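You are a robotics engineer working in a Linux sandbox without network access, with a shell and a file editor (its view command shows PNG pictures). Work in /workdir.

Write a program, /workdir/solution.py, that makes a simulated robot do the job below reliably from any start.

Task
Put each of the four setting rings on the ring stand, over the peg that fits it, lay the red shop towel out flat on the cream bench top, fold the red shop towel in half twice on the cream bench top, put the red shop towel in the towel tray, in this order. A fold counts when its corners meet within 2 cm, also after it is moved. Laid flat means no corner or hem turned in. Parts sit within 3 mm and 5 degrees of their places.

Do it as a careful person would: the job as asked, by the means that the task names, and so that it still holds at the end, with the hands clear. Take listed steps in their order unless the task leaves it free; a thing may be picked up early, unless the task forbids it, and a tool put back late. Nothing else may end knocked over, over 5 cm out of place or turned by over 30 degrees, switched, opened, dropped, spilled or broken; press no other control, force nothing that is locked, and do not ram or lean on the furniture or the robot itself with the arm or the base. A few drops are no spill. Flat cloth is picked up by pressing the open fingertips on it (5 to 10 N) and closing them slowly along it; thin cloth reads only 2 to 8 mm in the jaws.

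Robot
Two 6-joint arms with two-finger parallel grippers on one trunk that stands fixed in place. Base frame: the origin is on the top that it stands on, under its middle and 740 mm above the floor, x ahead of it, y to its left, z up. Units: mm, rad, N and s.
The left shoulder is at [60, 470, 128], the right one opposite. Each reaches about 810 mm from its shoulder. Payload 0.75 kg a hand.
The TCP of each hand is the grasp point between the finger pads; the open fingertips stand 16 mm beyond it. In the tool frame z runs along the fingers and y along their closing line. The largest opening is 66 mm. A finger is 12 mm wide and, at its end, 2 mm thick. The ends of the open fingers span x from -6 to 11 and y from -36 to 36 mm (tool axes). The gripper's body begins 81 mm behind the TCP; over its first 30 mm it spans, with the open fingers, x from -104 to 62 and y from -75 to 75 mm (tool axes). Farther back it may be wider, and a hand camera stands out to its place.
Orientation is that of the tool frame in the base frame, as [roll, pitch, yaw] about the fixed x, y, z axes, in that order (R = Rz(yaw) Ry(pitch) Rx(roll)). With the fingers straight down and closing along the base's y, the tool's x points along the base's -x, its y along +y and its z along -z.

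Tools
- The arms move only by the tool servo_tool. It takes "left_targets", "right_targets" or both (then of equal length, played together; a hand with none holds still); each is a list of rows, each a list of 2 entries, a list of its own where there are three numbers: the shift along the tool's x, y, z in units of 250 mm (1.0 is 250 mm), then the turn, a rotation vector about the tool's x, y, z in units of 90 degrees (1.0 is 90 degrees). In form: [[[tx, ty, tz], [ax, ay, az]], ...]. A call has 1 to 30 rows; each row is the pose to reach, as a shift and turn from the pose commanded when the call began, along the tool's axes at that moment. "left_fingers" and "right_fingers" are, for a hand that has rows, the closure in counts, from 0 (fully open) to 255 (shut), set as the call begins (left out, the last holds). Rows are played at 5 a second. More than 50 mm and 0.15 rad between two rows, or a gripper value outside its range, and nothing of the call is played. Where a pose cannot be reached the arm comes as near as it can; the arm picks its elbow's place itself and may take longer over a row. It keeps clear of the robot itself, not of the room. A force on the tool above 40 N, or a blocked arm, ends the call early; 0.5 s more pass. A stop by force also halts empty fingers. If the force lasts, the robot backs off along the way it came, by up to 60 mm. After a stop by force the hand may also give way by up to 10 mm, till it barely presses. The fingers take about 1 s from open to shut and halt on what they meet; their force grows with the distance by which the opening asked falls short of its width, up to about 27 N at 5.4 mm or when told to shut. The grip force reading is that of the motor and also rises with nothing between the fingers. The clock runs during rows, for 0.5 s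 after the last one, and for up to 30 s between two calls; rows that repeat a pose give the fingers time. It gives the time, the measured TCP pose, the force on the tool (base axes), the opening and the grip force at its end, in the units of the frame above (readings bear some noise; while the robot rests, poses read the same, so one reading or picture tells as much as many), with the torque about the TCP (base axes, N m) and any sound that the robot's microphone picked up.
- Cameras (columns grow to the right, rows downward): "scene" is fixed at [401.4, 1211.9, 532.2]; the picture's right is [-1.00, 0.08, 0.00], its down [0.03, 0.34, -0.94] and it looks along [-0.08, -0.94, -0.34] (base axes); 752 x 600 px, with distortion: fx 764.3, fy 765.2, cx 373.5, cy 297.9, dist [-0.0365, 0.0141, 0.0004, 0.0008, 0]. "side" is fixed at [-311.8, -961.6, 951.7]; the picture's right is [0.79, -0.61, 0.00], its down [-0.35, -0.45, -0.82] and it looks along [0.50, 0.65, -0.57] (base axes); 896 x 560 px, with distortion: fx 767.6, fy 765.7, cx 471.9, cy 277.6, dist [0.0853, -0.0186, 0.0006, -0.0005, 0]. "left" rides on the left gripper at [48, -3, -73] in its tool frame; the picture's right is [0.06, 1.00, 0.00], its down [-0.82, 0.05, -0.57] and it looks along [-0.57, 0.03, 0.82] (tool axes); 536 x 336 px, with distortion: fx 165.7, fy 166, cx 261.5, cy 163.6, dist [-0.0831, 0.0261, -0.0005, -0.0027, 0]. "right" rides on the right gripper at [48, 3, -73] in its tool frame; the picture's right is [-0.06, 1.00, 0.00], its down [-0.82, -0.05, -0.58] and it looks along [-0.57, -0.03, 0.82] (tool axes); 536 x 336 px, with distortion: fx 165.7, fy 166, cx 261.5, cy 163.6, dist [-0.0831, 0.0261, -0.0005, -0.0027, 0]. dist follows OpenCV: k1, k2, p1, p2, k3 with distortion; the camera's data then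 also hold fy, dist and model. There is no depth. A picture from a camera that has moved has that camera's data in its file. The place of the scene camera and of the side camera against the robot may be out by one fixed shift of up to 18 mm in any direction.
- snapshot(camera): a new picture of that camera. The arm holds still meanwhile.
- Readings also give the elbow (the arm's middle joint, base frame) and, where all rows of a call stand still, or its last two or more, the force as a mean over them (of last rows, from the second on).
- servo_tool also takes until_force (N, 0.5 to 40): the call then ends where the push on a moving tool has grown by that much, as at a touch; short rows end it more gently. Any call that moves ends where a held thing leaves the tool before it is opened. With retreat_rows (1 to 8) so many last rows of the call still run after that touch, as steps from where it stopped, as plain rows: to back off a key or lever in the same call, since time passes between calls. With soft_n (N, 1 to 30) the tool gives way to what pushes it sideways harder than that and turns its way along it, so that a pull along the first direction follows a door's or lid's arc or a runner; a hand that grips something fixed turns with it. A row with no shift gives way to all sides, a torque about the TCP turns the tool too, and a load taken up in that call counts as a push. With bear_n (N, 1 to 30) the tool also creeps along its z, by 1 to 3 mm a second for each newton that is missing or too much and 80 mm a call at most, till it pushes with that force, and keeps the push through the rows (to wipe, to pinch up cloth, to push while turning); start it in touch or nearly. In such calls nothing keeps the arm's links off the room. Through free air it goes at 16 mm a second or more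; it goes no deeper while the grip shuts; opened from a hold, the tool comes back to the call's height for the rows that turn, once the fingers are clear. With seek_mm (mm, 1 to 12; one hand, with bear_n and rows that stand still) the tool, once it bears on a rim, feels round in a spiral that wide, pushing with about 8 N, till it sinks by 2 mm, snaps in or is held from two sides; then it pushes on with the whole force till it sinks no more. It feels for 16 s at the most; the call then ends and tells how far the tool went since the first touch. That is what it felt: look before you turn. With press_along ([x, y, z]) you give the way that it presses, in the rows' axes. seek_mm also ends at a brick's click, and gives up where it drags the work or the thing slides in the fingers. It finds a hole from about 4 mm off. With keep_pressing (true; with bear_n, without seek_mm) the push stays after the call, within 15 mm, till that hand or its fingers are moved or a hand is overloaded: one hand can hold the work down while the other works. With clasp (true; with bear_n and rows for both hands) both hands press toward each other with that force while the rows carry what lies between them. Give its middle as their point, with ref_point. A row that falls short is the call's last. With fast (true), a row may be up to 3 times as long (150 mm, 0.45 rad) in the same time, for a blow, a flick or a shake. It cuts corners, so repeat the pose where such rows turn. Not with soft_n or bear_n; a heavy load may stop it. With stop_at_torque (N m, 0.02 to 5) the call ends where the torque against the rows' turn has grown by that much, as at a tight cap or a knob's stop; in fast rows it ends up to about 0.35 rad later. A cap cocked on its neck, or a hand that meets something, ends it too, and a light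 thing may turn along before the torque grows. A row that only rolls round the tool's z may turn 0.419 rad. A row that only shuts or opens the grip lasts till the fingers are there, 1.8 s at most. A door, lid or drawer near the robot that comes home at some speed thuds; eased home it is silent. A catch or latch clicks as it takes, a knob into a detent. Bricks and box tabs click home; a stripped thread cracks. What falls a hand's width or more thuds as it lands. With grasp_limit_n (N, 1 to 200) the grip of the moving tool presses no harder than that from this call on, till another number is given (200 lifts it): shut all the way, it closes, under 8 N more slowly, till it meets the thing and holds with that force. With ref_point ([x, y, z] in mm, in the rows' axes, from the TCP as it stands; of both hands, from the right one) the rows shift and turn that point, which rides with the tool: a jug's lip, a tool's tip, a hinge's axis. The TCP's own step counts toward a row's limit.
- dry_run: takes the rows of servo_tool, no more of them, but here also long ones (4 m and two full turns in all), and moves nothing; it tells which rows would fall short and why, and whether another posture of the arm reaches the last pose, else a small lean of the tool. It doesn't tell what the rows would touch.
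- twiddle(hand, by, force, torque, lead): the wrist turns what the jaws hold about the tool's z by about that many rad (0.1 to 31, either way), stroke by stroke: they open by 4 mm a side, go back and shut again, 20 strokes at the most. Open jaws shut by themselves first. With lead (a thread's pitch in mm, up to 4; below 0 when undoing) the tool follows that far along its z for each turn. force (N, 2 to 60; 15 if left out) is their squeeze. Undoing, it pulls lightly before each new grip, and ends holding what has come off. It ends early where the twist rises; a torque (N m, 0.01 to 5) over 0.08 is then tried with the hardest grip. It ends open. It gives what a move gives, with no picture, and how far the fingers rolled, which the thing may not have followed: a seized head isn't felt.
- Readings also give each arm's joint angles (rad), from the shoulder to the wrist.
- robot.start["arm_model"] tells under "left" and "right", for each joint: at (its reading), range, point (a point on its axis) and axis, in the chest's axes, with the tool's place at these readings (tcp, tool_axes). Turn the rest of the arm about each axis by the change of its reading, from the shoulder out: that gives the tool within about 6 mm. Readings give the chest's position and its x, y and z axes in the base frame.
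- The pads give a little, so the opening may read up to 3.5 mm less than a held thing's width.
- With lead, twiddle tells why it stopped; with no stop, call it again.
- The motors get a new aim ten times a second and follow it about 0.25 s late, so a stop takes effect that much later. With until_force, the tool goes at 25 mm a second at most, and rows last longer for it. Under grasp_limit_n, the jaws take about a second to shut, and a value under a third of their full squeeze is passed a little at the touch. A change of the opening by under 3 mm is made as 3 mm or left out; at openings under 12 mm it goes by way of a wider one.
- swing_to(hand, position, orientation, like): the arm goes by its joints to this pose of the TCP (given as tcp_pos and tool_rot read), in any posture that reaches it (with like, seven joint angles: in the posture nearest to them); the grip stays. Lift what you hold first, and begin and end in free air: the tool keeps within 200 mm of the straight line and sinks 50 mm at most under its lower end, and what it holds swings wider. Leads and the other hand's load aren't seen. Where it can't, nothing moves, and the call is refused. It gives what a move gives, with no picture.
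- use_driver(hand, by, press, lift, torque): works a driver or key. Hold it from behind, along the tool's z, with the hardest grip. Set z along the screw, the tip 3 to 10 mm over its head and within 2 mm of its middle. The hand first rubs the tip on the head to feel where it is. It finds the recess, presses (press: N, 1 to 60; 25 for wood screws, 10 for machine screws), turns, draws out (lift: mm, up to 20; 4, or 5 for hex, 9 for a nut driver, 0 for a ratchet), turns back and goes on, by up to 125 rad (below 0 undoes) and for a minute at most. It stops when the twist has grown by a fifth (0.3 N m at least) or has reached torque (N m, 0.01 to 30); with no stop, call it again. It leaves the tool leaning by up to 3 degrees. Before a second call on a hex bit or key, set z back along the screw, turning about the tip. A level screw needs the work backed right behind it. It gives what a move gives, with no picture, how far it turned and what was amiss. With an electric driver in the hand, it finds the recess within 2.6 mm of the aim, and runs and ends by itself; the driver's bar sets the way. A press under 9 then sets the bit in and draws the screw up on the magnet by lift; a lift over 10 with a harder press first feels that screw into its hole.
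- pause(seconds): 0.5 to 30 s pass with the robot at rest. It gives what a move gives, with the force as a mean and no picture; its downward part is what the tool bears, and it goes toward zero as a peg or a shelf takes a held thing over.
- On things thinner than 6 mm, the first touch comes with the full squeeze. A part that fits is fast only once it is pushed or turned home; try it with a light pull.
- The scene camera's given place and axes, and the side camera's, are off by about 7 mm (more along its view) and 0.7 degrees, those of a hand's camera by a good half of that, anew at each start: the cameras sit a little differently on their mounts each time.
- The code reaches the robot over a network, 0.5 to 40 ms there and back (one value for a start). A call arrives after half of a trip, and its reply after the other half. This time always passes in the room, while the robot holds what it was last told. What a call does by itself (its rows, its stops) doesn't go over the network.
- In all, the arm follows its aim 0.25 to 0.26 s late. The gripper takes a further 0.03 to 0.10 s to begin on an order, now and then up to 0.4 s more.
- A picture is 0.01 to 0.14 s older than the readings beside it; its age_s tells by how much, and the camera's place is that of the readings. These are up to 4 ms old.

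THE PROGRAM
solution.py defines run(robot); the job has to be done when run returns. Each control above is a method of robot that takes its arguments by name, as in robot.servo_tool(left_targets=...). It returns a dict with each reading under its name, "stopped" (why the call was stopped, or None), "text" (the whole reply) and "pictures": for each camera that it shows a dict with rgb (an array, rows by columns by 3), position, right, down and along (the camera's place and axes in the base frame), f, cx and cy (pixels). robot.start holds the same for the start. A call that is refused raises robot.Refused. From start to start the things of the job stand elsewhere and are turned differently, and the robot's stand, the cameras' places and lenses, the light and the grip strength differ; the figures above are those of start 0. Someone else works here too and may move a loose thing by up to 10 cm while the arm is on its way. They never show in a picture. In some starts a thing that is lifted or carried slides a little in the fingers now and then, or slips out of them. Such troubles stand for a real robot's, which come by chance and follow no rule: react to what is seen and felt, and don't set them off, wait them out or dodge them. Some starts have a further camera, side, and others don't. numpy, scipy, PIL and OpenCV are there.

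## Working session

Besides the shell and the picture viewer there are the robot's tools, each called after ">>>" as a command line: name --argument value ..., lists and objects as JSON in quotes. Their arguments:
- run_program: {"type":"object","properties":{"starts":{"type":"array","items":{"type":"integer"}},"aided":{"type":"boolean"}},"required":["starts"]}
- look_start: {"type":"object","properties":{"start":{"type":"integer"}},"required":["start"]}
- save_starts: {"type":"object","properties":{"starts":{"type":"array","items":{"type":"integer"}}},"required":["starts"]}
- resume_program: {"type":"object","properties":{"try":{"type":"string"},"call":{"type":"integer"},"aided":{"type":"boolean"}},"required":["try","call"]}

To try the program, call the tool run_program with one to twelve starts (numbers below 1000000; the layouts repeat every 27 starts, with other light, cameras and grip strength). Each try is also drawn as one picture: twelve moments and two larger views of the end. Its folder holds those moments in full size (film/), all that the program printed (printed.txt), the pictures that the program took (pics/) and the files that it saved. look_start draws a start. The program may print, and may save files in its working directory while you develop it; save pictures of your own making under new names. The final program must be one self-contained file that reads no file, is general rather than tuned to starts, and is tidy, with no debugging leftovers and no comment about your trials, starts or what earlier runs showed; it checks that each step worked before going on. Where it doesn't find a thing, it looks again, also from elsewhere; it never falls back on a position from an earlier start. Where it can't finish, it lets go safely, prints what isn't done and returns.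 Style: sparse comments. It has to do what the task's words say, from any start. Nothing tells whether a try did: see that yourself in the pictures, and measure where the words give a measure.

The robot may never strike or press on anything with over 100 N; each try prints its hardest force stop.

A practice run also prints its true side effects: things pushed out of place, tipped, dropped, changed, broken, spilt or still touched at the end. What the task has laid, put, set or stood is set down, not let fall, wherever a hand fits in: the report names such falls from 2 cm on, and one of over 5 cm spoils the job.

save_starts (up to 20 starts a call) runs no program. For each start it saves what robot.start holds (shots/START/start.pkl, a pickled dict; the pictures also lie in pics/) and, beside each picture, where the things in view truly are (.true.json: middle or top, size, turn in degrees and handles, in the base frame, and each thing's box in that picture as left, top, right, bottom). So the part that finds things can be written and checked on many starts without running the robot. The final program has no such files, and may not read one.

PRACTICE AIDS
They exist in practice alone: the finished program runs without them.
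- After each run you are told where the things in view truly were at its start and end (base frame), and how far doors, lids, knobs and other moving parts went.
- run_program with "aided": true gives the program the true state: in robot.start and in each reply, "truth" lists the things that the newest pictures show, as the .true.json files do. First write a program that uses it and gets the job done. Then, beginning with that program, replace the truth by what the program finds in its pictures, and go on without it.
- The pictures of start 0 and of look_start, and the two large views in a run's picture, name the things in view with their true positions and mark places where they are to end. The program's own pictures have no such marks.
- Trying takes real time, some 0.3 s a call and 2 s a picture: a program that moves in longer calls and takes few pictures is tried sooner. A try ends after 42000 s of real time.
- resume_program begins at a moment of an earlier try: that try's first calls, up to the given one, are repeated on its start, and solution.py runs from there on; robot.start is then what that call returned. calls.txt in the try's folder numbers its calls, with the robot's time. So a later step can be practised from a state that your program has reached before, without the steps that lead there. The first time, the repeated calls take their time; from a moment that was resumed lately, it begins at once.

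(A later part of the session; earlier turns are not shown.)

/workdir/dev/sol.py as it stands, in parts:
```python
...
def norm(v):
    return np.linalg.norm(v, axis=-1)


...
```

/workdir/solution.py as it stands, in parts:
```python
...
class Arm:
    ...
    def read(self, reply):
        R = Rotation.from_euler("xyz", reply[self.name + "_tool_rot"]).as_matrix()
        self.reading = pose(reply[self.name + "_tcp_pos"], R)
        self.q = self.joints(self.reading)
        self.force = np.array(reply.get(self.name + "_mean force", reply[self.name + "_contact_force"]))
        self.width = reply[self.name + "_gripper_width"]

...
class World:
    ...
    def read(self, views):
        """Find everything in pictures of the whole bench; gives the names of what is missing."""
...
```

```bash
cd /workdir && cat src/d_rings.py; cat dev/x_full.py dev/build.py dev/go.sh
```

```text
# ---------------------------------------------------------------- rings

LEANS = np.radians(np.arange(0, 56, 5))


def look_pose(arm, point, distance, heading=None):
    """The most upright pose that shows a point from that far."""
    outward = arm.outward(point)
    for lean in np.arange(0, 1.2, 0.05):
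        R = attitude(outward if heading is None else heading, lean, outward)
        T = pose(point - R[:, 2] * distance, R)
        if arm.reaches(T):
            break
    return T


def look_around(rig, world):
    """Find everything anew."""
    missing = world.read(survey(rig))
    if missing:
        missing = world.read(survey(rig, rise=-40))
    dbg('look_around', missing)  #DBG
    return missing


def ring_grip(top, heading, lean):
    """The pose in which a hand holds a ring whose top face is at `top`."""
    R = attitude(heading, lean)
    beyond = (8.5 - 6 * np.sin(lean)) / np.cos(lean)
    return pose(top - 5 * UP + R[:, 2] * (beyond - TIP), R)


def ring_points(top, i):
    rim = at(OUTER[i] * compass(12), 0) + top
    return np.vstack([rim, rim - RING_HIGH * UP])


def peg_viewpoint(T, i):
    """From the pose of a seated ring to one that shows its peg behind the held ring."""
    return shifted(T, at(unit(-T[:2, 0]) * (OUTER[i] + 12 - 70 * norm(T[:2, 2])), 62.0))


class Rings:
    def __init__(self, rig, world):
        self.rig, self.world = rig, world
        self.held = self.home = None

    def seat_of(self, i):
        return at(pegs_of(self.world.stand)[i], BASE_HIGH + RING_HIGH)

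    def find(self, i):
        """Look where the ring was, then from farther off."""
        rig, world = self.rig, self.world
        if i in world.rings:
            was = world.rings[i]
            arm = min(rig.arms.values(), key=lambda a: a.span(was))
            rig.make_room(arm.name)
            for back, distance in ((15, 110), (100, 170), (-50, 190)):
                aim = was - at(back * way(arm.outward(was)), 0)
                rig.travel({arm.name: look_pose(arm, aim, distance)}, floor=CLEAR, widths={arm.name: OPEN})
                if i in world.read_rings(rig.look(arm.name), was):
                    return
        raise Lost("can't find the %s ring" % RINGS[i])

    def best_grip(self, arm, top, i, lean, on_peg=False, shift=None):
        """The roomiest way to hold a ring at that place with that lean, and its cost."""
        skip = [("ring", i)] + (["stand", ("peg", i)] if on_peg else [])
        hand = hand_points(min(OPEN, 2 * OUTER[i] + (10 if on_peg else 18)))
        best = (np.inf, None)
        for turn in np.radians(np.arange(-120, 121, 10)):
            T = ring_grip(top, arm.outward(top) + turn, lean)
            also = shifted(T, shift) if shift is not None else peg_viewpoint(T, i) if on_peg else T
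            if arm.reaches(T, 600) and arm.reaches(also, 598):
                room = self.world.gap(carry(T, hand), skip).min()
                cost = 40 / max(room, 0.1) + 1.5 * abs(turn) + 12 * lean + 0.2 * max(arm.stretch(T) - 578, 0)
                if room > 1.5 and cost < best[0]:
                    best = (cost, T)
        return best

    def free_spot(self, arm, i, lean, other=None):
        """Where one hand can set a ring down, best near its peg, for the other to take it."""
        spots = at(Grid((200, -420), (600, 420), 25.0).xy.reshape(-1, 2), RING_HIGH)
        room = self.world.gap(spots, [("ring", i)])
        cost = 0.1 * norm(spots - (self.seat_of(i) if other else arm.true[:3, 3])) + np.maximum(90 - room, 0)
        cost += np.maximum(arm.span(spots) - 545 - 170 * np.sin(lean), 0)
        cost += np.maximum((other or arm).span(spots) - 545, 0)
        for spot in spots[np.argsort(cost + 1e3 * (room < OUTER[i] + 25))[:60]]:
            T = self.best_grip(arm, spot, i, lean)[1]
            if T is not None:
                return T
        raise Trouble("no room to set a ring down")

    def plan(self, i):
        """The hand, its lean and, if it can't serve the peg itself, the hand that will."""
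        arms, top = list(self.rig.arms.values()), self.world.rings[i]
        picks = np.array([[self.best_grip(a, top, i, lean)[0] for lean in LEANS] for a in arms])
        puts = np.array([[self.best_grip(a, self.seat_of(i), i, lean, True)[0] for lean in LEANS] for a in arms])
        if np.isinf(picks.min()) or np.isinf(puts.min()):
            raise Trouble("the %s ring or its peg is out of reach" % RINGS[i])
        direct = (picks + puts).min() < picks.min() + puts.min() + 12 * LEANS[puts.min(0).argmin()] + 7
        a, k = np.unravel_index((picks + puts if direct else picks).argmin(), picks.shape)
        return arms[a], LEANS[k], None if direct else arms[puts.min(1).argmin()]

    def pick(self, arm, i, lean):
        rig, world, hand = self.rig, self.world, arm.name
        T = self.best_grip(arm, world.rings[i], i, lean)[1]
        rig.make_room(hand)
        rig.travel({hand: shifted(T, 45 * UP - 20 * T[:3, 2])}, floor=CLEAR, widths={hand: OPEN})
        top, share = fit_ring(rig.look(hand), i, world.rings[i], (7, 3, 1.5))
        dbg('pick', RINGS[i], hand, 'lean', np.degrees(lean), 'share', share, 'shift', top - world.rings[i])  #DBG
        if share < 0.55:
            raise Trouble("the %s ring has moved" % RINGS[i])
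        T, world.rings[i] = shifted(T, top - world.rings[i]), top
        rig.move({hand: shifted(T, 30 * UP)}, step=12, widths={hand: 2 * OUTER[i] + 18}, rest=0)
        rig.creep(hand, [shifted(T, z * UP) for z in (17, 6, 0)])
        rig.grip({hand: 0})
        dbg('  width', arm.width, 'D', 2 * OUTER[i], carry(invert(T), arm.true[:3, 3]))  #DBG
        if not -4.5 < arm.width - 2 * OUTER[i] < 2.5:
            rig.grip({hand: 2 * OUTER[i] + 18}, rows=3)
            raise Trouble("missed the %s ring" % RINGS[i])
        self.held = arm, i, lean, carry(invert(arm.true), top) * [1, 0, 1]

    def check_hold(self, view):
        """Where the held ring is, provided that it has stayed put in the fingers."""
        arm, i, _, inside = self.held
        expected = carry(view.tool, inside)
        top, distinct = fit_held_ring(view, i, expected)
        dbg('  hold', distinct, inside, carry(invert(view.tool), top) - inside, 'w', arm.width)  #DBG
        if distinct < 1.6 or norm(top - expected) > 2.2 or arm.width < 2 * OUTER[i] - 5:
            raise Trouble("the %s ring has slipped" % RINGS[i])
        return top

    def bring(self, goal):
        """Carry the ring level, over bare bench where that can be, and as low as the way allows."""
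        arm, i, _, inside = self.held
        here, skip = arm.true, [("ring", i)]
        a, b = here[:2, 3], goal[:2, 3]
        vias = (a + b) / 2 + 40 * Grid((-4, -4), (5, 5), 1.0).xy.reshape(-1, 2)
        t = np.linspace(0, 1, 12)[:, None, None]
        room = self.world.gap(at(np.vstack([a + t * (vias - a), b + t * (vias - b)]), 5.0), skip)
        cost = (norm(vias - a) + norm(vias - b)) * (1 + 5 * np.mean(room < OUTER[i] + 15, 0))
        cost += 0.1 * norm(vias - (a + b) / 2)
        reachable = (arm.span(vias) > 270) & (arm.span(vias) < max(arm.span(a), arm.span(b), 550))
        via = pose(at(vias[np.argmin(cost + 1e4 * ~reachable)], 0), blend(here, goal, 0.5)[:3, :3])
        points = np.vstack([carry(invert(here), ring_points(carry(here, inside), i)), hand_points(2 * OUTER[i])])
        for z in (40.0, 60.0, 85.0, 105.0, 140.0):
            route = [self.rig.raised(arm, T, z) for T in (here, via, goal)]
            swept = [carry(blend(A, B, s), points) for A, B in zip(route, route[1:]) for s in t.ravel()]
            if self.world.gap(np.vstack(swept), skip).min() > 10:
                break
        self.rig.move({arm.name: route + [goal]}, step=25)

    def let_go(self, clearance):
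        arm, i, _, _ = self.held
        self.rig.grip({arm.name: 2 * OUTER[i] + clearance}, rows=3)
        self.held = None
        self.rig.move({arm.name: self.rig.raised(arm, arm.true, arm.true[2, 3] + 30)}, step=8, rest=0)

    def set_down(self, other=None):
        arm, i, lean, inside = self.held
        T = self.free_spot(arm, i, lean, other)
        self.bring(shifted(T, 25 * UP))
        self.rig.move({arm.name: shifted(T, 4 * UP)}, step=8)
        self.rig.press(arm.name, 4)
        dbg('  set down', carry(invert(T), arm.true[:3, 3]))  #DBG
        self.world.rings[i] = at(carry(arm.true, inside), RING_HIGH)
        self.let_go(18)

    def sight_peg(self):
        """Bring the ring over its peg and measure both; gives the pose that seats it."""
        rig, world = self.rig, self.world
        arm, i, lean, _ = self.held
        T = self.best_grip(arm, self.seat_of(i), i, lean, True)[1]
        if T is None:
            raise Trouble("can't get the %s ring over its peg" % RINGS[i])
        self.bring(peg_viewpoint(T, i))
        view = rig.look(arm.name)
        top = self.check_hold(view)
        place, agree, share = world.fit_stand([view], world.stand, (9, 4, 2, 1.5), ring_points(top, i))
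        dbg('  stand', place - world.stand, agree, share)  #DBG
        if share < 0.5 or agree < 15:
            raise Lost("the ring stand has moved")
        world.stand = place
        return pose(self.seat_of(i) - T[:3, :3] @ carry(invert(view.tool), top), T[:3, :3])

    def thread(self):
        rig, (arm, i, _, _) = self.rig, self.held
        T, rim = self.sight_peg(), PEG_HIGH - BASE_HIGH
        for _ in range(3):
            rig.move({arm.name: shifted(T, (rim + 32) * UP)}, step=12, rest=0)
            rig.creep(arm.name, [shifted(T, (rim + z) * UP) for z in (19, 10, 4, -2)])
            if norm(arm.true[:2, 3] - T[:2, 3]) < 1.8:
                break
        for attempt in range(6):
            rig.press(arm.name, 7.5, 19, wiggle=2.5 if attempt else 1.5, twist=0.15 if attempt else 0.0)
            short = arm.true[2, 3] - T[2, 3]
            dbg('  pressed', attempt, arm.true[:3, 3] - T[:3, 3], arm.force)  #DBG
            if short < 4.5 or attempt > 1 and short > rim - 2.5:
                break
        if short >= 4.5:
            rig.move({arm.name: rig.raised(arm, arm.true, T[2, 3] + rim + 20)}, step=6)
            rig.get_in_step(arm.name)
            raise Trouble("the %s ring doesn't go on its peg" % RINGS[i])
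        self.let_go(10)
        self.world.rings.pop(i)
        self.world.seated.add(i)

    def free_hand(self):
        """After trouble: set down what is still held, or note where it fell."""
        if self.held and self.held[0].width > 2 * OUTER[self.held[1]] - 5:
            try:
                self.set_down()
            except Trouble:
                self.rig.pause()
        if self.held:
            arm, i, _, _ = self.held
            self.rig.pause(1.0)
            if arm.width > 2 * OUTER[i] - 5:
                self.rig.press(arm.name, 4)
            self.world.rings[i] = at(arm.true[:3, 3], RING_HIGH)
            self.let_go(18)

    def check_stand(self):
        """Measure the stand's place and see which pegs carry their rings."""
        rig, world = self.rig, self.world
        arm = min(rig.arms.values(), key=lambda a: a.span(world.stand))
        rig.make_room(arm.name)
        for distance in (130, 190):
            aim = at(world.stand[:2] - 25 * way(arm.outward(world.stand)), BASE_HIGH)
            rig.travel({arm.name: look_pose(arm, aim, distance)}, floor=CLEAR, widths={arm.name: OPEN})
            view = rig.look(arm.name)
            place, _, share = max((world.fit_stand([view], world.stand + [0, 0, turn], (14, 7, 3, 2))
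                                   for turn in (0, 0.15, -0.15, 0.3, -0.3)), key=lambda fit: fit[1])
            brown = traits(view.unhidden()) @ BROWN
            faces = [view.sample(brown, at(peg + (OUTER[i] - 3) * compass(24), BASE_HIGH + RING_HIGH), np.nan)
                     for i, peg in enumerate(pegs_of(place))]
            dbg('check stand', place, share, [(np.mean(f > 0.5).round(2), np.mean(f < 0.5).round(2)) for f in faces])  #DBG
            if share > 0.5:
                world.stand = place
                world.seated |= {i for i, face in enumerate(faces) if np.mean(face < 0.5) > 0.85}
                world.seated -= {i for i, face in enumerate(faces) if np.mean(face > 0.5) > 0.25}
                world.rings = {i: top for i, top in world.rings.items() if i not in world.seated}
                return
        raise Lost("the ring stand has moved")

    def seat_all(self):
        world, order, stale, searches = self.world, [0, 1, 2, 3], False, 0
        for _ in range(24):
            loose = [i for i in order if i not in world.seated]
            try:
                if stale:
                    stale, searches = False, searches + 1
                    if searches > 5:
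                        break
                    if look_around(self.rig, world):
                        self.check_stand()
                elif not loose:
                    self.check_stand()
                    if len(world.seated) == 4:
                        return
                else:
                    self.find(loose[0])
                    arm, lean, other = self.plan(loose[0])
                    self.pick(arm, loose[0], lean)
                    self.thread() if other is None else self.set_down(other)
            except Trouble as trouble:
                dbg('TROUBLE', trouble)  #DBG
                self.free_hand()
                stale = isinstance(trouble, Lost)
                order = [i for i in order if i not in loose[:1]] + loose[:1]
        raise Trouble("not on its peg: " + ", ".join(RINGS[i] + " ring" for i in order if i not in world.seated))

    # ---- making room on the bench

    def drag(self, i, shift):
        """Slide the stand by one of its rings."""
        rig, top, shift = self.rig, self.seat_of(i) + 4 * UP, at(shift, 0)
        cost, T, arm = min(((*self.best_grip(arm, top, i, lean, True, shift), arm)
                            for arm in rig.arms.values() for lean in LEANS), key=lambda grip: grip[0])
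        if T is None:
            raise Trouble("can't get hold of the ring stand")
        rig.make_room(arm.name)
        rig.travel({arm.name: rig.raised(arm, T, T[2, 3] + 45)}, floor=CLEAR, widths={arm.name: 2 * OUTER[i] + 14}, rest=0)
        rig.creep(arm.name, [shifted(T, z * UP) for z in (28, 16, 6, 0)])
        first = arm.true[:2, 3]
        try:
            rig.grip({arm.name: 0})
            dbg('drag', RINGS[i], arm.name, shift, 'cost', cost, 'width', arm.width)  #DBG
            if abs(arm.width - 2 * OUTER[i]) < 5:
                rig.move({arm.name: shifted(T, shift)}, step=12, rest=2)
                dbg('  dragged', arm.true[:3, 3] - T[:3, 3] - shift, arm.force)  #DBG
        finally:
            self.world.stand = self.world.stand + at(arm.true[:2, 3] - first, 0)
            rig.grip({arm.name: 2 * OUTER[i] + 14}, rows=3)
            rig.move({arm.name: rig.raised(arm, arm.true, arm.true[2, 3] + 35)}, step=8, rest=0)

    def way_out(self, area, half):
        """The shortest clear slide that takes the stand off an area."""
        world, shifts = self.world, Grid((-200, -100), (420, 520), 20.0).xy.reshape(-1, 2)
        rim = at(box_outline(np.zeros(3), world.stand, STAND_HALF, 0.0, BLUE)[0][::3], 5.0)
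        swept = rim + at(shifts, 0)[:, None, None] * np.linspace(0, 1, 9)[:, None, None]
        room = world.gap(swept, ["stand"] + [("peg", i) for i in range(4)])
        cost = norm(shifts) + 10 * np.maximum(-box_gap(swept[:, -1], area, half, 500).min(1), 0)
        cost += 0.04 * norm(shifts) * np.maximum(20 - room, 0).sum(2).mean(1)
        cost += 2 * np.maximum(np.minimum(room[:, 0].min(), 45) - room[:, -1].min(1), 0)
        span = np.min([arm.span(pegs_of(world.stand)[2] + shifts) for arm in self.rig.arms.values()], 0)
        cost += 1e4 * ~world.on_bench(swept[:, -1], 10).all(1) + 3 * np.maximum(span - max(590, span[norm(shifts).argmin()]), 0)
        return shifts[cost.argmin()]

    def slide_stand(self, next_slide):
        """Slide the stand and look at it again until `next_slide` is content."""
        for _ in range(6):
            try:
                self.check_stand()
                i, shift = next_slide()
                if norm(shift) < 12:
                    return True
                self.drag(i, shift)
            except Lost:
                look_around(self.rig, self.world)
            except Trouble as trouble:
                dbg('TROUBLE', trouble)  #DBG
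                self.rig.pause()
        return False

    def move_aside(self, area, half):
        def next_slide():
            return 2, self.way_out(area, half) * self.way_out(area, half - 20).any()

        self.home = self.world.stand
        if next_slide()[1].any():
            self.slide_stand(next_slide)

    def put_back(self):
        def next_slide():
            off = pegs_of(self.home) - pegs_of(self.world.stand)
            return (2, off[2]) if norm(off[2]) > 12 else (0, off[0] * (norm(off[0]) > 20))

        if self.home is not None:
            self.world.heap = None
            self.slide_stand(next_slide)
            if norm(pegs_of(self.home) - pegs_of(self.world.stand)).max() > 40:
                raise Trouble("the ring stand isn't back in its place")


PATIENCE=3500
import sys,glob,re
final='--final' in sys.argv
extra=[a for a in sys.argv[1:] if not a.startswith('--')]
src=''.join(open(f).read() for f in sorted(glob.glob('/workdir/src/[a-y]_*.py')))
if final:
    src=''.join(l for l in src.splitlines(True) if '#DBG' not in l)
    src=src.rstrip()+'\n'
else:
    src=src.replace('import itertools\n',"import sys; sys.path.insert(0,'/workdir/dev')\nfrom dbg import *\nimport itertools\n",1)
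    open('/workdir/dev/sol.py','w').write(src)
    for e in extra: src+='\n'+open(e).read()
open('/workdir/solution.py','w').write(src)
#!/bin/bash
cd /workdir/dev; cat xlib.py $1 > /tmp/x.py; python3 build.py /tmp/x.py; cd /tmp; python3 -c "import sys; sys.path.insert(0,'/workdir'); import solution"
```

```bash
cd /workdir && python3 dev/build.py --final && grep -n -i -E "dbg|STATE" solution.py; wc solution.py; python3 -m pyflakes solution.py 2>&1 | head; cd /tmp && python3 -c "
import sys; sys.path.insert(0,'/workdir'); import solution, ast, re
s=open('/workdir/solution.py').read()
t=ast.parse(s)
names=[n.name for n in ast.walk(t) if isinstance(n,(ast.FunctionDef,ast.ClassDef))]+[x.id for n in t.body if isinstance(n,ast.Assign) for tg in n.targets for x in ast.walk(tg) if isinstance(x,ast.Name)]
print([n for n in names if len(re.findall(r'\b'+n+r'\b',s))<2])
print(max(map(len,s.splitlines())))
"; df -h /workdir | tail -1; du -sh /workdir/runs; cp -r /workdir/src /workdir/src_bak160; cp /workdir/solution.py /workdir/final160.py.txt
```

```text
 2087 12342 99379 solution.py
python3.13: No module named pyflakes
[]
130
/dev/vda        252G   13G   69G  16% /
11G	/workdir/runs
```

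>>> run_program --starts '[1000,1001,1002,1003,1004,1005,1013,1014,1015,1016,1017,1018]' --aided false

```text
start 1000: the program ran to its end; ended at 790 s after 522 calls; force stops 0; side effects: none; picture: runs/160_start1000/film.png
truly, at the start (base frame, mm): ring stand middle [521.0, 296.0, 21.0], turned 118.0 degrees; tiny setting ring middle [547.0, -1.0, 8.0], turned -171.0 degrees; small setting ring middle [665.0, -152.0, 8.0], turned 128.0 degrees; middle setting ring middle [455.0, -120.0, 8.0], turned 163.0 degrees; large setting ring middle [490.0, 89.0, 8.0], turned -61.0 degrees; red shop towel middle [338.0, 379.0, 18.0], its own corners [[318.0, 374.0, 1.0], [287.0, 315.0, 20.0], [287.0, 292.0, 12.0], [400.0, 445.0, 1.0]], 24% lying open; cream bench top top [335.0, 30.0, 0.0], turned -90.0 degrees; towel tray top [320.0, -320.0, 4.0], turned -90.0 degrees; towel tray middle [320.0, -320.0, 15.0], turned -90.0 degrees
truly, at the end (base frame, mm): ring stand middle [523.0, 296.0, 21.0], turned 119.0 degrees; tiny setting ring middle [568.0, 215.0, 28.0], turned 175.0 degrees; small setting ring middle [542.0, 261.0, 28.0], turned 174.0 degrees; middle setting ring middle [514.0, 312.0, 28.0], turned -154.0 degrees; large setting ring middle [482.0, 370.0, 28.0], turned -47.0 degrees; red shop towel middle [318.0, -334.0, 8.0], its own corners [[244.0, -258.0, 7.0], [247.0, -258.0, 6.0], [249.0, -265.0, 5.0], [246.0, -262.0, 17.0]], 26% lying open; cream bench top top [335.0, 30.0, 0.0], turned -90.0 degrees; towel tray top [320.0, -320.0, 4.0], turned -90.0 degrees; towel tray middle [320.0, -320.0, 15.0], turned -90.0 degrees
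Done.

start 1001: the program ran to its end; ended at 1397 s after 791 calls; force stops 0; side effects: none; picture: runs/160_start1001/film.png
truly, at the start (base frame, mm): ring stand middle [343.0, 215.0, 21.0], turned 80.0 degrees; tiny setting ring middle [316.0, -70.0, 8.0], turned 58.0 degrees; small setting ring middle [495.0, -452.0, 8.0], turned 78.0 degrees; middle setting ring middle [520.0, -140.0, 8.0], turned 68.0 degrees; large setting ring middle [466.0, 15.0, 8.0], turned 126.0 degrees; red shop towel middle [325.0, 430.0, 17.0], its own corners [[296.0, 432.0, 1.0], [257.0, 374.0, 25.0], [294.0, 389.0, 15.0], [389.0, 520.0, 1.0]], 29% lying open; cream bench top top [285.0, 80.0, 0.0], turned -90.0 degrees; towel tray top [270.0, -270.0, 4.0], turned -90.0 degrees; towel tray middle [270.0, -270.0, 15.0], turned -90.0 degrees
truly, at the end (base frame, mm): ring stand middle [347.0, 217.0, 21.0], turned 78.0 degrees; tiny setting ring middle [328.0, 127.0, 28.0], turned 50.0 degrees; small setting ring middle [339.0, 177.0, 28.0], turned 109.0 degrees; middle setting ring middle [351.0, 234.0, 28.0], turned 86.0 degrees; large setting ring middle [364.0, 298.0, 28.0], turned 112.0 degrees; red shop towel middle [268.0, -285.0, 9.0], its own corners [[196.0, -209.0, 6.0], [197.0, -212.0, 5.0], [195.0, -208.0, 15.0], [194.0, -210.0, 13.0]], 26% lying open; cream bench top top [285.0, 80.0, 0.0], turned -90.0 degrees; towel tray top [270.0, -270.0, 4.0], turned -90.0 degrees; towel tray middle [270.0, -270.0, 15.0], turned -90.0 degrees
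Done.

start 1002: the program ran to its end; ended at 1227 s after 744 calls; force stops 0; side effects: none; picture: runs/160_start1002/film.png
truly, at the start (base frame, mm): ring stand middle [570.0, 260.0, 21.0], turned 19.0 degrees; tiny setting ring middle [351.0, 41.0, 8.0], turned 4.0 degrees; small setting ring middle [543.0, -434.0, 8.0], turned 14.0 degrees; middle setting ring middle [579.0, -7.0, 8.0], turned 16.0 degrees; large setting ring middle [450.0, 118.0, 8.0], turned -154.0 degrees; red shop towel middle [306.0, 360.0, 16.0], its own corners [[279.0, 352.0, 1.0], [255.0, 291.0, 19.0], [257.0, 308.0, 21.0], [370.0, 458.0, 1.0]], 26% lying open; cream bench top top [335.0, 30.0, 0.0], turned -90.0 degrees; towel tray top [320.0, -320.0, 4.0], turned -90.0 degrees; towel tray middle [320.0, -320.0, 15.0], turned -90.0 degrees
truly, at the end (base frame, mm): ring stand middle [576.0, 261.0, 21.0], turned 17.0 degrees; tiny setting ring middle [488.0, 234.0, 28.0], turned 57.0 degrees; small setting ring middle [537.0, 249.0, 28.0], turned 118.0 degrees; middle setting ring middle [593.0, 266.0, 28.0], turned -49.0 degrees; large setting ring middle [657.0, 285.0, 28.0], turned -77.0 degrees; red shop towel middle [320.0, -334.0, 8.0], its own corners [[251.0, -255.0, 17.0], [250.0, -254.0, 13.0], [251.0, -257.0, 11.0], [254.0, -258.0, 5.0]], 26% lying open; cream bench top top [335.0, 30.0, 0.0], turned -90.0 degrees; towel tray top [320.0, -320.0, 4.0], turned -90.0 degrees; towel tray middle [320.0, -320.0, 15.0], turned -90.0 degrees
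Done.

start 1003: the program ran to its end; ended at 1978 s after 1296 calls; force stops 0; side effects: none; picture: runs/160_start1003/film.png
truly, at the start (base frame, mm): ring stand middle [560.0, 264.0, 21.0], turned -152.0 degrees; tiny setting ring middle [477.0, -7.0, 8.0], turned 144.0 degrees; small setting ring middle [543.0, -361.0, 8.0], turned -165.0 degrees; middle setting ring middle [651.0, -282.0, 8.0], turned 96.0 degrees; large setting ring middle [498.0, -98.0, 8.0], turned 33.0 degrees; red shop towel middle [349.0, 376.0, 18.0], its own corners [[330.0, 380.0, 1.0], [271.0, 357.0, 18.0], [290.0, 329.0, 11.0], [439.0, 419.0, 1.0]], 27% lying open; cream bench top top [335.0, 30.0, 0.0], turned -90.0 degrees; towel tray top [320.0, -320.0, 4.0], turned -90.0 degrees; towel tray middle [320.0, -320.0, 15.0], turned -90.0 degrees
truly, at the end (base frame, mm): ring stand middle [567.0, 273.0, 21.0], turned -152.0 degrees; tiny setting ring middle [649.0, 316.0, 28.0], turned -172.0 degrees; small setting ring middle [603.0, 292.0, 28.0], turned 8.0 degrees; middle setting ring middle [551.0, 264.0, 28.0], turned 178.0 degrees; large setting ring middle [494.0, 234.0, 28.0], turned 117.0 degrees; red shop towel middle [319.0, -333.0, 8.0], its own corners [[245.0, -257.0, 6.0], [247.0, -262.0, 5.0], [245.0, -261.0, 20.0], [251.0, -257.0, 10.0]], 26% lying open; cream bench top top [335.0, 30.0, 0.0], turned -90.0 degrees; towel tray top [320.0, -320.0, 4.0], turned -90.0 degrees; towel tray middle [320.0, -320.0, 15.0], turned -90.0 degrees
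Done.

start 1004: the program ran to its end; ended at 2434 s after 1391 calls; force stops 0; side effects: none; picture: runs/160_start1004/film.png
truly, at the start (base frame, mm): ring stand middle [425.0, 207.0, 21.0], turned -159.0 degrees; tiny setting ring middle [403.0, 1.0, 8.0], turned -90.0 degrees; small setting ring middle [614.0, -466.0, 8.0], turned 121.0 degrees; middle setting ring middle [622.0, -362.0, 8.0], turned -3.0 degrees; large setting ring middle [412.0, -120.0, 8.0], turned 74.0 degrees; red shop towel middle [343.0, 358.0, 15.0], its own corners [[314.0, 357.0, 1.0], [281.0, 300.0, 24.0], [309.0, 297.0, 8.0], [411.0, 414.0, 1.0]], 30% lying open; cream bench top top [335.0, 30.0, 0.0], turned -90.0 degrees; towel tray top [320.0, -320.0, 4.0], turned -90.0 degrees; towel tray middle [320.0, -320.0, 15.0], turned -90.0 degrees
truly, at the end (base frame, mm): ring stand middle [432.0, 211.0, 21.0], turned -158.0 degrees; tiny setting ring middle [518.0, 245.0, 28.0], turned -44.0 degrees; small setting ring middle [469.0, 225.0, 28.0], turned -107.0 degrees; middle setting ring middle [415.0, 204.0, 28.0], turned 38.0 degrees; large setting ring middle [354.0, 179.0, 28.0], turned 147.0 degrees; red shop towel middle [317.0, -340.0, 8.0], its own corners [[242.0, -270.0, 5.0], [247.0, -263.0, 5.0], [244.0, -262.0, 7.0], [245.0, -265.0, 9.0]], 27% lying open; cream bench top top [335.0, 30.0, 0.0], turned -90.0 degrees; towel tray top [320.0, -320.0, 4.0], turned -90.0 degrees; towel tray middle [320.0, -320.0, 15.0], turned -90.0 degrees
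Done.

start 1005: the program ran to its end; ended at 2664 s after 1581 calls; force stops 0; side effects: none; picture: runs/160_start1005/film.png
truly, at the start (base frame, mm): ring stand middle [407.0, 264.0, 21.0], turned 170.0 degrees; tiny setting ring middle [563.0, 35.0, 8.0], turned 156.0 degrees; small setting ring middle [543.0, -308.0, 8.0], turned 19.0 degrees; middle setting ring middle [477.0, -393.0, 8.0], turned -75.0 degrees; large setting ring middle [412.0, 128.0, 8.0], turned 100.0 degrees; red shop towel middle [273.0, 484.0, 19.0], its own corners [[248.0, 470.0, 1.0], [203.0, 436.0, 18.0], [216.0, 447.0, 22.0], [316.0, 568.0, 1.0]], 25% lying open; cream bench top top [285.0, 80.0, 0.0], turned -90.0 degrees; towel tray top [270.0, -270.0, 4.0], turned -90.0 degrees; towel tray middle [270.0, -270.0, 15.0], turned -90.0 degrees
truly, at the end (base frame, mm): ring stand middle [411.0, 272.0, 21.0], turned 176.0 degrees; tiny setting ring middle [503.0, 265.0, 28.0], turned 175.0 degrees; small setting ring middle [451.0, 269.0, 28.0], turned 100.0 degrees; middle setting ring middle [393.0, 273.0, 28.0], turned 26.0 degrees; large setting ring middle [328.0, 278.0, 28.0], turned 114.0 degrees; red shop towel middle [269.0, -277.0, 8.0], its own corners [[194.0, -202.0, 10.0], [196.0, -206.0, 7.0], [194.0, -203.0, 19.0], [195.0, -203.0, 12.0]], 26% lying open; cream bench top top [285.0, 80.0, 0.0], turned -90.0 degrees; towel tray top [270.0, -270.0, 4.0], turned -90.0 degrees; towel tray middle [270.0, -270.0, 15.0], turned -90.0 degrees
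Done.

start 1013: the program ran to its end; ended at 920 s after 545 calls; force stops 0; side effects: none; picture: runs/160_start1013/film.png
truly, at the start (base frame, mm): ring stand middle [573.0, 317.0, 21.0], turned -172.0 degrees; tiny setting ring middle [362.0, -146.0, 8.0], turned 79.0 degrees; small setting ring middle [640.0, -104.0, 8.0], turned 159.0 degrees; middle setting ring middle [424.0, -32.0, 8.0], turned -3.0 degrees; large setting ring middle [457.0, 54.0, 8.0], turned -129.0 degrees; red shop towel middle [324.0, 411.0, 18.0], its own corners [[305.0, 405.0, 1.0], [264.0, 354.0, 17.0], [282.0, 340.0, 18.0], [361.0, 525.0, 1.0]], 25% lying open; cream bench top top [335.0, 30.0, 0.0], turned -90.0 degrees; towel tray top [320.0, -320.0, 4.0], turned -90.0 degrees; towel tray middle [320.0, -320.0, 15.0], turned -90.0 degrees
truly, at the end (base frame, mm): ring stand middle [573.0, 319.0, 21.0], turned -171.0 degrees; tiny setting ring middle [664.0, 333.0, 28.0], turned 143.0 degrees; small setting ring middle [613.0, 326.0, 28.0], turned -131.0 degrees; middle setting ring middle [556.0, 317.0, 28.0], turned 68.0 degrees; large setting ring middle [490.0, 306.0, 28.0], turned -95.0 degrees; red shop towel middle [318.0, -332.0, 8.0], its own corners [[242.0, -256.0, 10.0], [249.0, -260.0, 17.0], [246.0, -260.0, 5.0], [245.0, -255.0, 7.0]], 27% lying open; cream bench top top [335.0, 30.0, 0.0], turned -90.0 degrees; towel tray top [320.0, -320.0, 4.0], turned -90.0 degrees; towel tray middle [320.0, -320.0, 15.0], turned -90.0 degrees
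Done.

start 1014: the program ran to its end; ended at 1633 s after 961 calls; force stops 0; side effects: none; picture: runs/160_start1014/film.png
truly, at the start (base frame, mm): ring stand middle [294.0, 37.0, 21.0], turned 118.0 degrees; tiny setting ring middle [432.0, 148.0, 8.0], turned 42.0 degrees; small setting ring middle [487.0, -57.0, 8.0], turned 115.0 degrees; middle setting ring middle [557.0, -210.0, 8.0], turned -77.0 degrees; large setting ring middle [508.0, -344.0, 8.0], turned -176.0 degrees; red shop towel middle [280.0, 382.0, 17.0], its own corners [[258.0, 382.0, 1.0], [204.0, 349.0, 18.0], [221.0, 331.0, 17.0], [372.0, 470.0, 1.0]], 27% lying open; cream bench top top [335.0, 30.0, 0.0], turned -90.0 degrees; towel tray top [320.0, -320.0, 4.0], turned -90.0 degrees; towel tray middle [320.0, -320.0, 15.0], turned -90.0 degrees
truly, at the end (base frame, mm): ring stand middle [300.0, 40.0, 21.0], turned 121.0 degrees; tiny setting ring middle [348.0, -38.0, 28.0], turned 23.0 degrees; small setting ring middle [321.0, 6.0, 28.0], turned -173.0 degrees; middle setting ring middle [291.0, 56.0, 28.0], turned -143.0 degrees; large setting ring middle [257.0, 113.0, 28.0], turned -105.0 degrees; red shop towel middle [317.0, -336.0, 8.0], its own corners [[237.0, -261.0, 10.0], [247.0, -259.0, 9.0], [249.0, -264.0, 5.0], [241.0, -261.0, 19.0]], 25% lying open; cream bench top top [335.0, 30.0, 0.0], turned -90.0 degrees; towel tray top [320.0, -320.0, 4.0], turned -90.0 degrees; towel tray middle [320.0, -320.0, 15.0], turned -90.0 degrees
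Done.

start 1015: the program ran to its end; ended at 1372 s after 760 calls; force stops 0; side effects: none; picture: runs/160_start1015/film.png
truly, at the start (base frame, mm): ring stand middle [538.0, 333.0, 21.0], turned 70.0 degrees; tiny setting ring middle [508.0, -317.0, 8.0], turned 37.0 degrees; small setting ring middle [585.0, -272.0, 8.0], turned 72.0 degrees; middle setting ring middle [445.0, -54.0, 8.0], turned -118.0 degrees; large setting ring middle [519.0, 147.0, 8.0], turned 161.0 degrees; red shop towel middle [343.0, 358.0, 15.0], its own corners [[314.0, 357.0, 1.0], [281.0, 300.0, 24.0], [309.0, 297.0, 8.0], [411.0, 414.0, 1.0]], 30% lying open; cream bench top top [335.0, 30.0, 0.0], turned -90.0 degrees; towel tray top [320.0, -320.0, 4.0], turned -90.0 degrees; towel tray middle [320.0, -320.0, 15.0], turned -90.0 degrees
truly, at the end (base frame, mm): ring stand middle [544.0, 342.0, 21.0], turned 70.0 degrees; tiny setting ring middle [512.0, 255.0, 28.0], turned 42.0 degrees; small setting ring middle [530.0, 304.0, 28.0], turned -124.0 degrees; middle setting ring middle [549.0, 358.0, 28.0], turned 38.0 degrees; large setting ring middle [572.0, 421.0, 28.0], turned -82.0 degrees; red shop towel middle [320.0, -336.0, 8.0], its own corners [[248.0, -259.0, 6.0], [253.0, -255.0, 12.0], [248.0, -259.0, 13.0], [247.0, -265.0, 5.0]], 26% lying open; cream bench top top [335.0, 30.0, 0.0], turned -90.0 degrees; towel tray top [320.0, -320.0, 4.0], turned -90.0 degrees; towel tray middle [320.0, -320.0, 15.0], turned -90.0 degrees
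Done.

start 1016: the program ran to its end; ended at 1384 s after 802 calls; force stops 0; side effects: none; picture: runs/160_start1016/film.png
truly, at the start (base frame, mm): ring stand middle [483.0, 320.0, 21.0], turned 65.0 degrees; tiny setting ring middle [462.0, 51.0, 8.0], turned -40.0 degrees; small setting ring middle [549.0, -250.0, 8.0], turned -149.0 degrees; middle setting ring middle [446.0, -177.0, 8.0], turned -134.0 degrees; large setting ring middle [526.0, -44.0, 8.0], turned 6.0 degrees; red shop towel middle [286.0, 497.0, 20.0], its own corners [[275.0, 479.0, 1.0], [241.0, 425.0, 17.0], [220.0, 427.0, 24.0], [325.0, 624.0, 1.0]], 23% lying open; cream bench top top [285.0, 80.0, 0.0], turned -90.0 degrees; towel tray top [270.0, -270.0, 4.0], turned -90.0 degrees; towel tray middle [270.0, -270.0, 15.0], turned -90.0 degrees
truly, at the end (base frame, mm): ring stand middle [489.0, 328.0, 21.0], turned 67.0 degrees; tiny setting ring middle [453.0, 243.0, 28.0], turned -21.0 degrees; small setting ring middle [474.0, 291.0, 28.0], turned -140.0 degrees; middle setting ring middle [497.0, 344.0, 28.0], turned 27.0 degrees; large setting ring middle [522.0, 405.0, 28.0], turned 129.0 degrees; red shop towel middle [268.0, -277.0, 9.0], its own corners [[194.0, -204.0, 7.0], [197.0, -206.0, 5.0], [192.0, -205.0, 21.0], [191.0, -206.0, 14.0]], 26% lying open; cream bench top top [285.0, 80.0, 0.0], turned -90.0 degrees; towel tray top [270.0, -270.0, 4.0], turned -90.0 degrees; towel tray middle [270.0, -270.0, 15.0], turned -90.0 degrees
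Done.

start 1017: the program ran to its end; ended at 1666 s after 1006 calls; force stops 0; side effects: none; picture: runs/160_start1017/film.png
truly, at the start (base frame, mm): ring stand middle [573.0, 353.0, 21.0], turned 25.0 degrees; tiny setting ring middle [565.0, -458.0, 8.0], turned 111.0 degrees; small setting ring middle [626.0, -297.0, 8.0], turned -117.0 degrees; middle setting ring middle [292.0, -130.0, 8.0], turned 80.0 degrees; large setting ring middle [575.0, 195.0, 8.0], turned 143.0 degrees; red shop towel middle [278.0, 414.0, 19.0], its own corners [[271.0, 399.0, 1.0], [239.0, 345.0, 12.0], [203.0, 372.0, 10.0], [315.0, 544.0, 1.0]], 22% lying open; cream bench top top [335.0, 30.0, 0.0], turned -90.0 degrees; towel tray top [320.0, -320.0, 4.0], turned -90.0 degrees; towel tray middle [320.0, -320.0, 15.0], turned -90.0 degrees
truly, at the end (base frame, mm): ring stand middle [574.0, 350.0, 21.0], turned 24.0 degrees; tiny setting ring middle [489.0, 313.0, 28.0], turned -127.0 degrees; small setting ring middle [537.0, 334.0, 28.0], turned -52.0 degrees; middle setting ring middle [590.0, 358.0, 28.0], turned 147.0 degrees; large setting ring middle [651.0, 384.0, 28.0], turned -153.0 degrees; red shop towel middle [319.0, -335.0, 8.0], its own corners [[248.0, -260.0, 5.0], [248.0, -257.0, 16.0], [249.0, -255.0, 13.0], [254.0, -255.0, 13.0]], 26% lying open; cream bench top top [335.0, 30.0, 0.0], turned -90.0 degrees; towel tray top [320.0, -320.0, 4.0], turned -90.0 degrees; towel tray middle [320.0, -320.0, 15.0], turned -90.0 degrees
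Done.

start 1018: the program ran to its end; ended at 968 s after 588 calls; force stops 0; side effects: none; picture: runs/160_start1018/film.png
truly, at the start (base frame, mm): ring stand middle [371.0, 213.0, 21.0], turned 6.0 degrees; tiny setting ring middle [543.0, 116.0, 8.0], turned -30.0 degrees; small setting ring middle [431.0, -515.0, 8.0], turned 133.0 degrees; middle setting ring middle [575.0, -254.0, 8.0], turned -36.0 degrees; large setting ring middle [575.0, -30.0, 8.0], turned 75.0 degrees; red shop towel middle [353.0, 409.0, 18.0], its own corners [[331.0, 401.0, 1.0], [292.0, 363.0, 20.0], [312.0, 360.0, 20.0], [396.0, 514.0, 1.0]], 24% lying open; cream bench top top [335.0, 30.0, 0.0], turned -90.0 degrees; towel tray top [320.0, -320.0, 4.0], turned -90.0 degrees; towel tray middle [320.0, -320.0, 15.0], turned -90.0 degrees
truly, at the end (base frame, mm): ring stand middle [375.0, 210.0, 21.0], turned 10.0 degrees; tiny setting ring middle [284.0, 195.0, 28.0], turned -16.0 degrees; small setting ring middle [335.0, 204.0, 28.0], turned -94.0 degrees; middle setting ring middle [392.0, 213.0, 28.0], turned 69.0 degrees; large setting ring middle [458.0, 224.0, 28.0], turned 133.0 degrees; red shop towel middle [321.0, -331.0, 8.0], its own corners [[254.0, -254.0, 19.0], [253.0, -251.0, 9.0], [250.0, -254.0, 6.0], [251.0, -256.0, 5.0]], 26% lying open; cream bench top top [335.0, 30.0, 0.0], turned -90.0 degrees; towel tray top [320.0, -320.0, 4.0], turned -90.0 degrees; towel tray middle [320.0, -320.0, 15.0], turned -90.0 degrees
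Done.
```

```bash
cd /workdir && ls runs/160_start1000 runs/160_start1000/pics | head -30; tail -5 runs/160_start1000/calls.txt | cut -c1-250; cat runs/160_start1000/printed.txt | head; ls runs/160_start1000/pics | tail -24
```

```text
runs/160_start1000:
calls.txt
film
film.png
pics
printed.txt
solution.py

runs/160_start1000/pics:
000_left.json
000_left.png
000_right.json
000_right.png
000_scene.json
000_scene.png
000_side.json
000_side.png
008_left.json
008_left.png
011_left.json
011_left.png
015_left.json
015_left.png
018_left.json
018_left.png
022_left.json
022_left.png
025_left.json
025_left.png
029_left.json
518 784.5 s servo_tool
519 786.0 s servo_tool
520 788.0 s servo_tool
521 788.0 s snapshot
522 790.1 s servo_tool
Done.
496_left.json
496_left.png
497_right.json
497_right.png
500_left.json
500_left.png
501_right.json
501_right.png
518_left.json
518_left.png
519_right.json
519_right.png
541_left.json
541_left.png
542_right.json
542_right.png
546_right.json
546_right.png
558_right.json
558_right.png
561_left.json
561_left.png
573_left.json
573_left.png
```

View /workdir/runs/160_start1014/film.png

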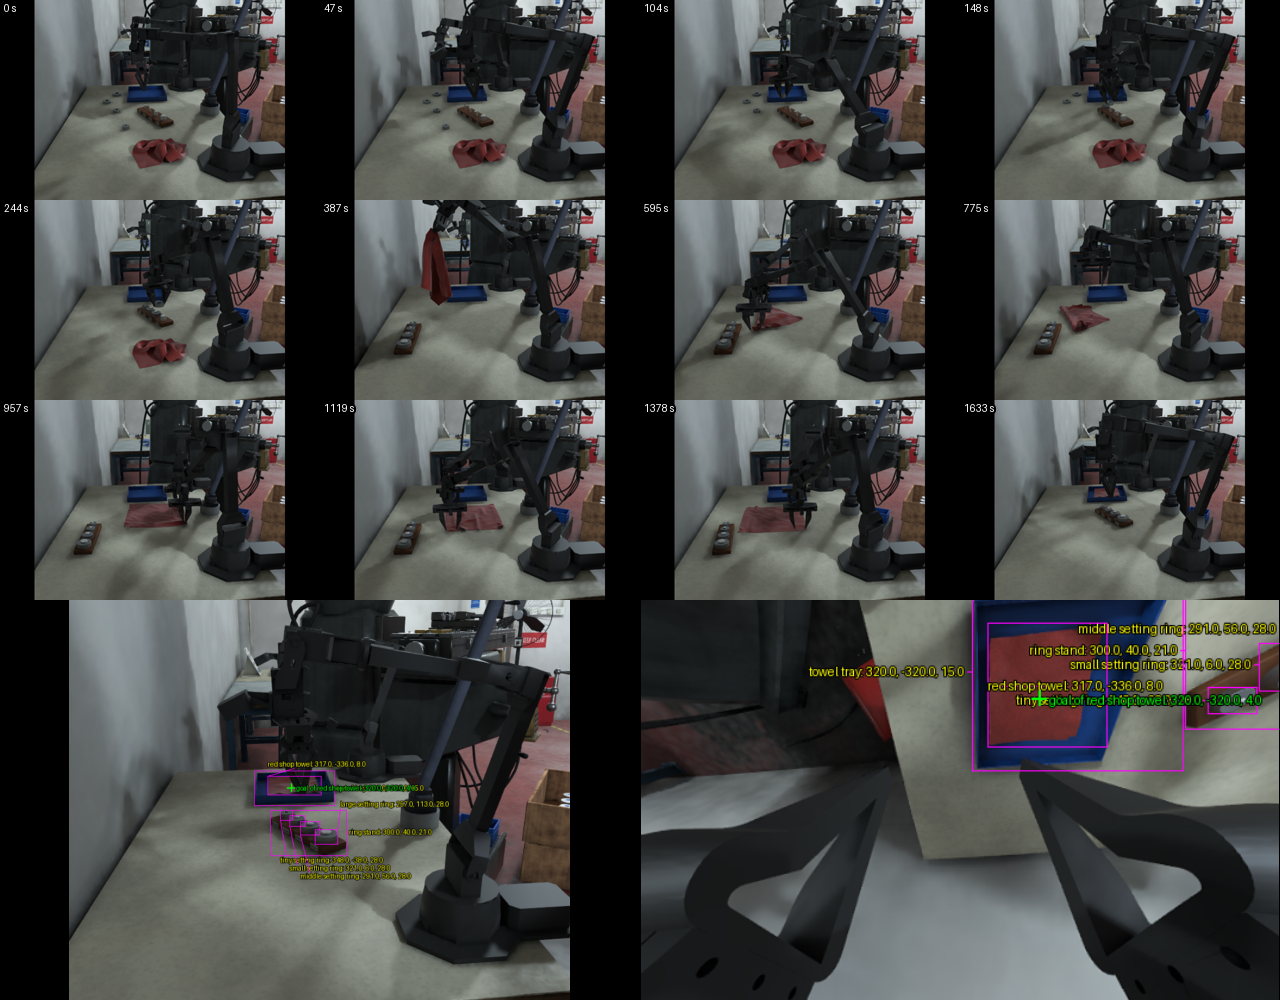

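```bash
cd /workdir && cat > dev/ends.py <<'EOF'
import numpy as np,sys
PEG=np.array([-92,-40,18,84.])
def rep(D):
    for s,(st0,st,R,C) in D.items():
        a=np.radians(st[2]); P=np.array(st[:2])+np.outer(PEG,[np.cos(a),np.sin(a)])
        C=np.array(C,float); d=np.linalg.norm(C[:,None]-C,axis=-1).max(); d2=np.linalg.norm(C[:,None,:2]-C[:,:2],axis=-1).max()
        print(s,'rings',np.linalg.norm(np.array(R)-P,axis=1).round(1),'stand moved %.0f'%np.linalg.norm(np.subtract(st[:2],st0[:2])),st[2]-st0[2],'corners 3D %.1f 2D %.1f'%(d,d2))
if __name__=='__main__': rep(eval(open(sys.argv[1]).read()))
EOF
cat > /tmp/e160.txt <<'EOF'
{1000:([521,296,118],[523,296,119],[[568,215],[542,261],[514,312],[482,370]],[[244,-258,7],[247,-258,6],[249,-265,5],[246,-262,17]]),
1001:([343,215,80],[347,217,78],[[328,127],[339,177],[351,234],[364,298]],[[196,-209,6],[197,-212,5],[195,-208,15],[194,-210,13]]),
1002:([570,260,19],[576,261,17],[[488,234],[537,249],[593,266],[657,285]],[[251,-255,17],[250,-254,13],[251,-257,11],[254,-258,5]]),
1003:([560,264,-152],[567,273,-152],[[649,316],[603,292],[551,264],[494,234]],[[245,-257,6],[247,-262,5],[245,-261,20],[251,-257,10]]),
1004:([425,207,-159],[432,211,-158],[[518,245],[469,225],[415,204],[354,179]],[[242,-270,5],[247,-263,5],[244,-262,7],[245,-265,9]]),
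1005:([407,264,170],[411,272,176],[[503,265],[451,269],[393,273],[328,278]],[[194,-202,10],[196,-206,7],[194,-203,19],[195,-203,12]]),
1013:([573,317,-172],[573,319,-171],[[664,333],[613,326],[556,317],[490,306]],[[242,-256,10],[249,-260,17],[246,-260,5],[245,-255,7]]),
1014:([294,37,118],[300,40,121],[[348,-38],[321,6],[291,56],[257,113]],[[237,-261,10],[247,-259,9],[249,-264,5],[241,-261,19]]),
1015:([538,333,70],[544,342,70],[[512,255],[530,304],[549,358],[572,421]],[[248,-259,6],[253,-255,12],[248,-259,13],[247,-265,5]]),
1016:([483,320,65],[489,328,67],[[453,243],[474,291],[497,344],[522,405]],[[194,-204,7],[197,-206,5],[192,-205,21],[191,-206,14]]),
1017:([573,353,25],[574,350,24],[[489,313],[537,334],[590,358],[651,384]],[[248,-260,5],[248,-257,16],[249,-255,13],[254,-255,13]]),
1018:([371,213,6],[375,210,10],[[284,195],[335,204],[392,213],[458,224]],[[254,-254,19],[253,-251,9],[250,-254,6],[251,-256,5]])}
EOF
python3 dev/ends.py /tmp/e160.txt
cat > dev/stages.py <<'EOF'
import sys,glob,cv2,numpy as np,os
rows=[]
for d in sorted(glob.glob('runs/%s_*'%sys.argv[1])):
    fs=sorted((int(os.path.basename(f).split('_')[0]),f) for f in glob.glob(d+'/pics/*.png'))
    pairs=[(a[1],b[1]) for a,b in zip(fs,fs[1:]) if b[0]==a[0]+1 and 'left' in a[1] and 'right' in b[1]]
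    n=lambda p:int(os.path.basename(p[0]).split('_')[0])
    k=max(i for i in range(2,len(pairs)) if n(pairs[i])-n(pairs[i-2])<12)
    print(d,[n(p) for p in pairs[k-2:]])
    ims=[cv2.imread(f)[:230,110:426] for f in (pairs[k-2][0],pairs[k-2][1],pairs[-2][0],pairs[-1][0])]
    im=np.hstack(ims); cv2.putText(im,d[-4:],(4,18),0,.6,(0,255,255),2); rows.append(im)
for j in range(0,len(rows),6): cv2.imwrite('/tmp/st%d.png'%(j//6),np.vstack(rows[j:j+6]))
EOF
python3 dev/stages.py 160
```

```text
1000 rings [0.7 0.4 0.4 0.6] stand moved 2 1 corners 3D 12.7 2D 8.6
1001 rings [0.1 0.9 0.7 1.3] stand moved 4 -2 corners 3D 11.0 2D 4.5
1002 rings [0.1 0.8 0.3 0.9] stand moved 6 -2 corners 3D 12.7 2D 5.7
1003 rings [0.8 0.7 0.6 1.2] stand moved 11 0 corners 3D 15.2 2D 7.2
1004 rings [0.8 1.  0.4 0.5] stand moved 8 1 corners 3D 8.6 2D 8.6
1005 rings [0.6 0.2 0.3 0.8] stand moved 9 6 corners 3D 12.5 2D 4.5
1013 rings [0.4 0.9 1.1 0.1] stand moved 2 1 corners 3D 12.4 2D 8.1
1014 rings [1.1 0.5 0.6 1. ] stand moved 7 3 corners 3D 16.4 2D 12.4
1015 rings [0.8 0.5 1.5 0.7] stand moved 11 0 corners 3D 13.6 2D 11.7
1016 rings [0.3 0.7 1.1 0.4] stand moved 10 2 corners 3D 16.8 2D 6.0
1017 rings [1.  0.5 0.8 0.3] stand moved 3 -1 corners 3D 11.4 2D 7.8
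1018 rings [1.1 1.1 0.7 0.6] stand moved 5 4 corners 3D 14.5 2D 5.4
runs/160_start1000 [493, 496, 500, 518, 541]
runs/160_start1001 [774, 777, 780, 799, 821]
runs/160_start1002 [701, 704, 707, 726, 748]
runs/160_start1003 [1137, 1140, 1143, 1161, 1184]
runs/160_start1004 [1386, 1389, 1392, 1410, 1433]
runs/160_start1005 [1578, 1581, 1584, 1603, 1625]
runs/160_start1013 [531, 534, 537, 556, 579]
runs/160_start1014 [946, 949, 952, 970, 993]
runs/160_start1015 [743, 746, 749, 768, 790]
runs/160_start1016 [786, 789, 792, 810, 833]
runs/160_start1017 [1004, 1007, 1010, 1028, 1051]
runs/160_start1018 [563, 566, 569, 588, 611]
```

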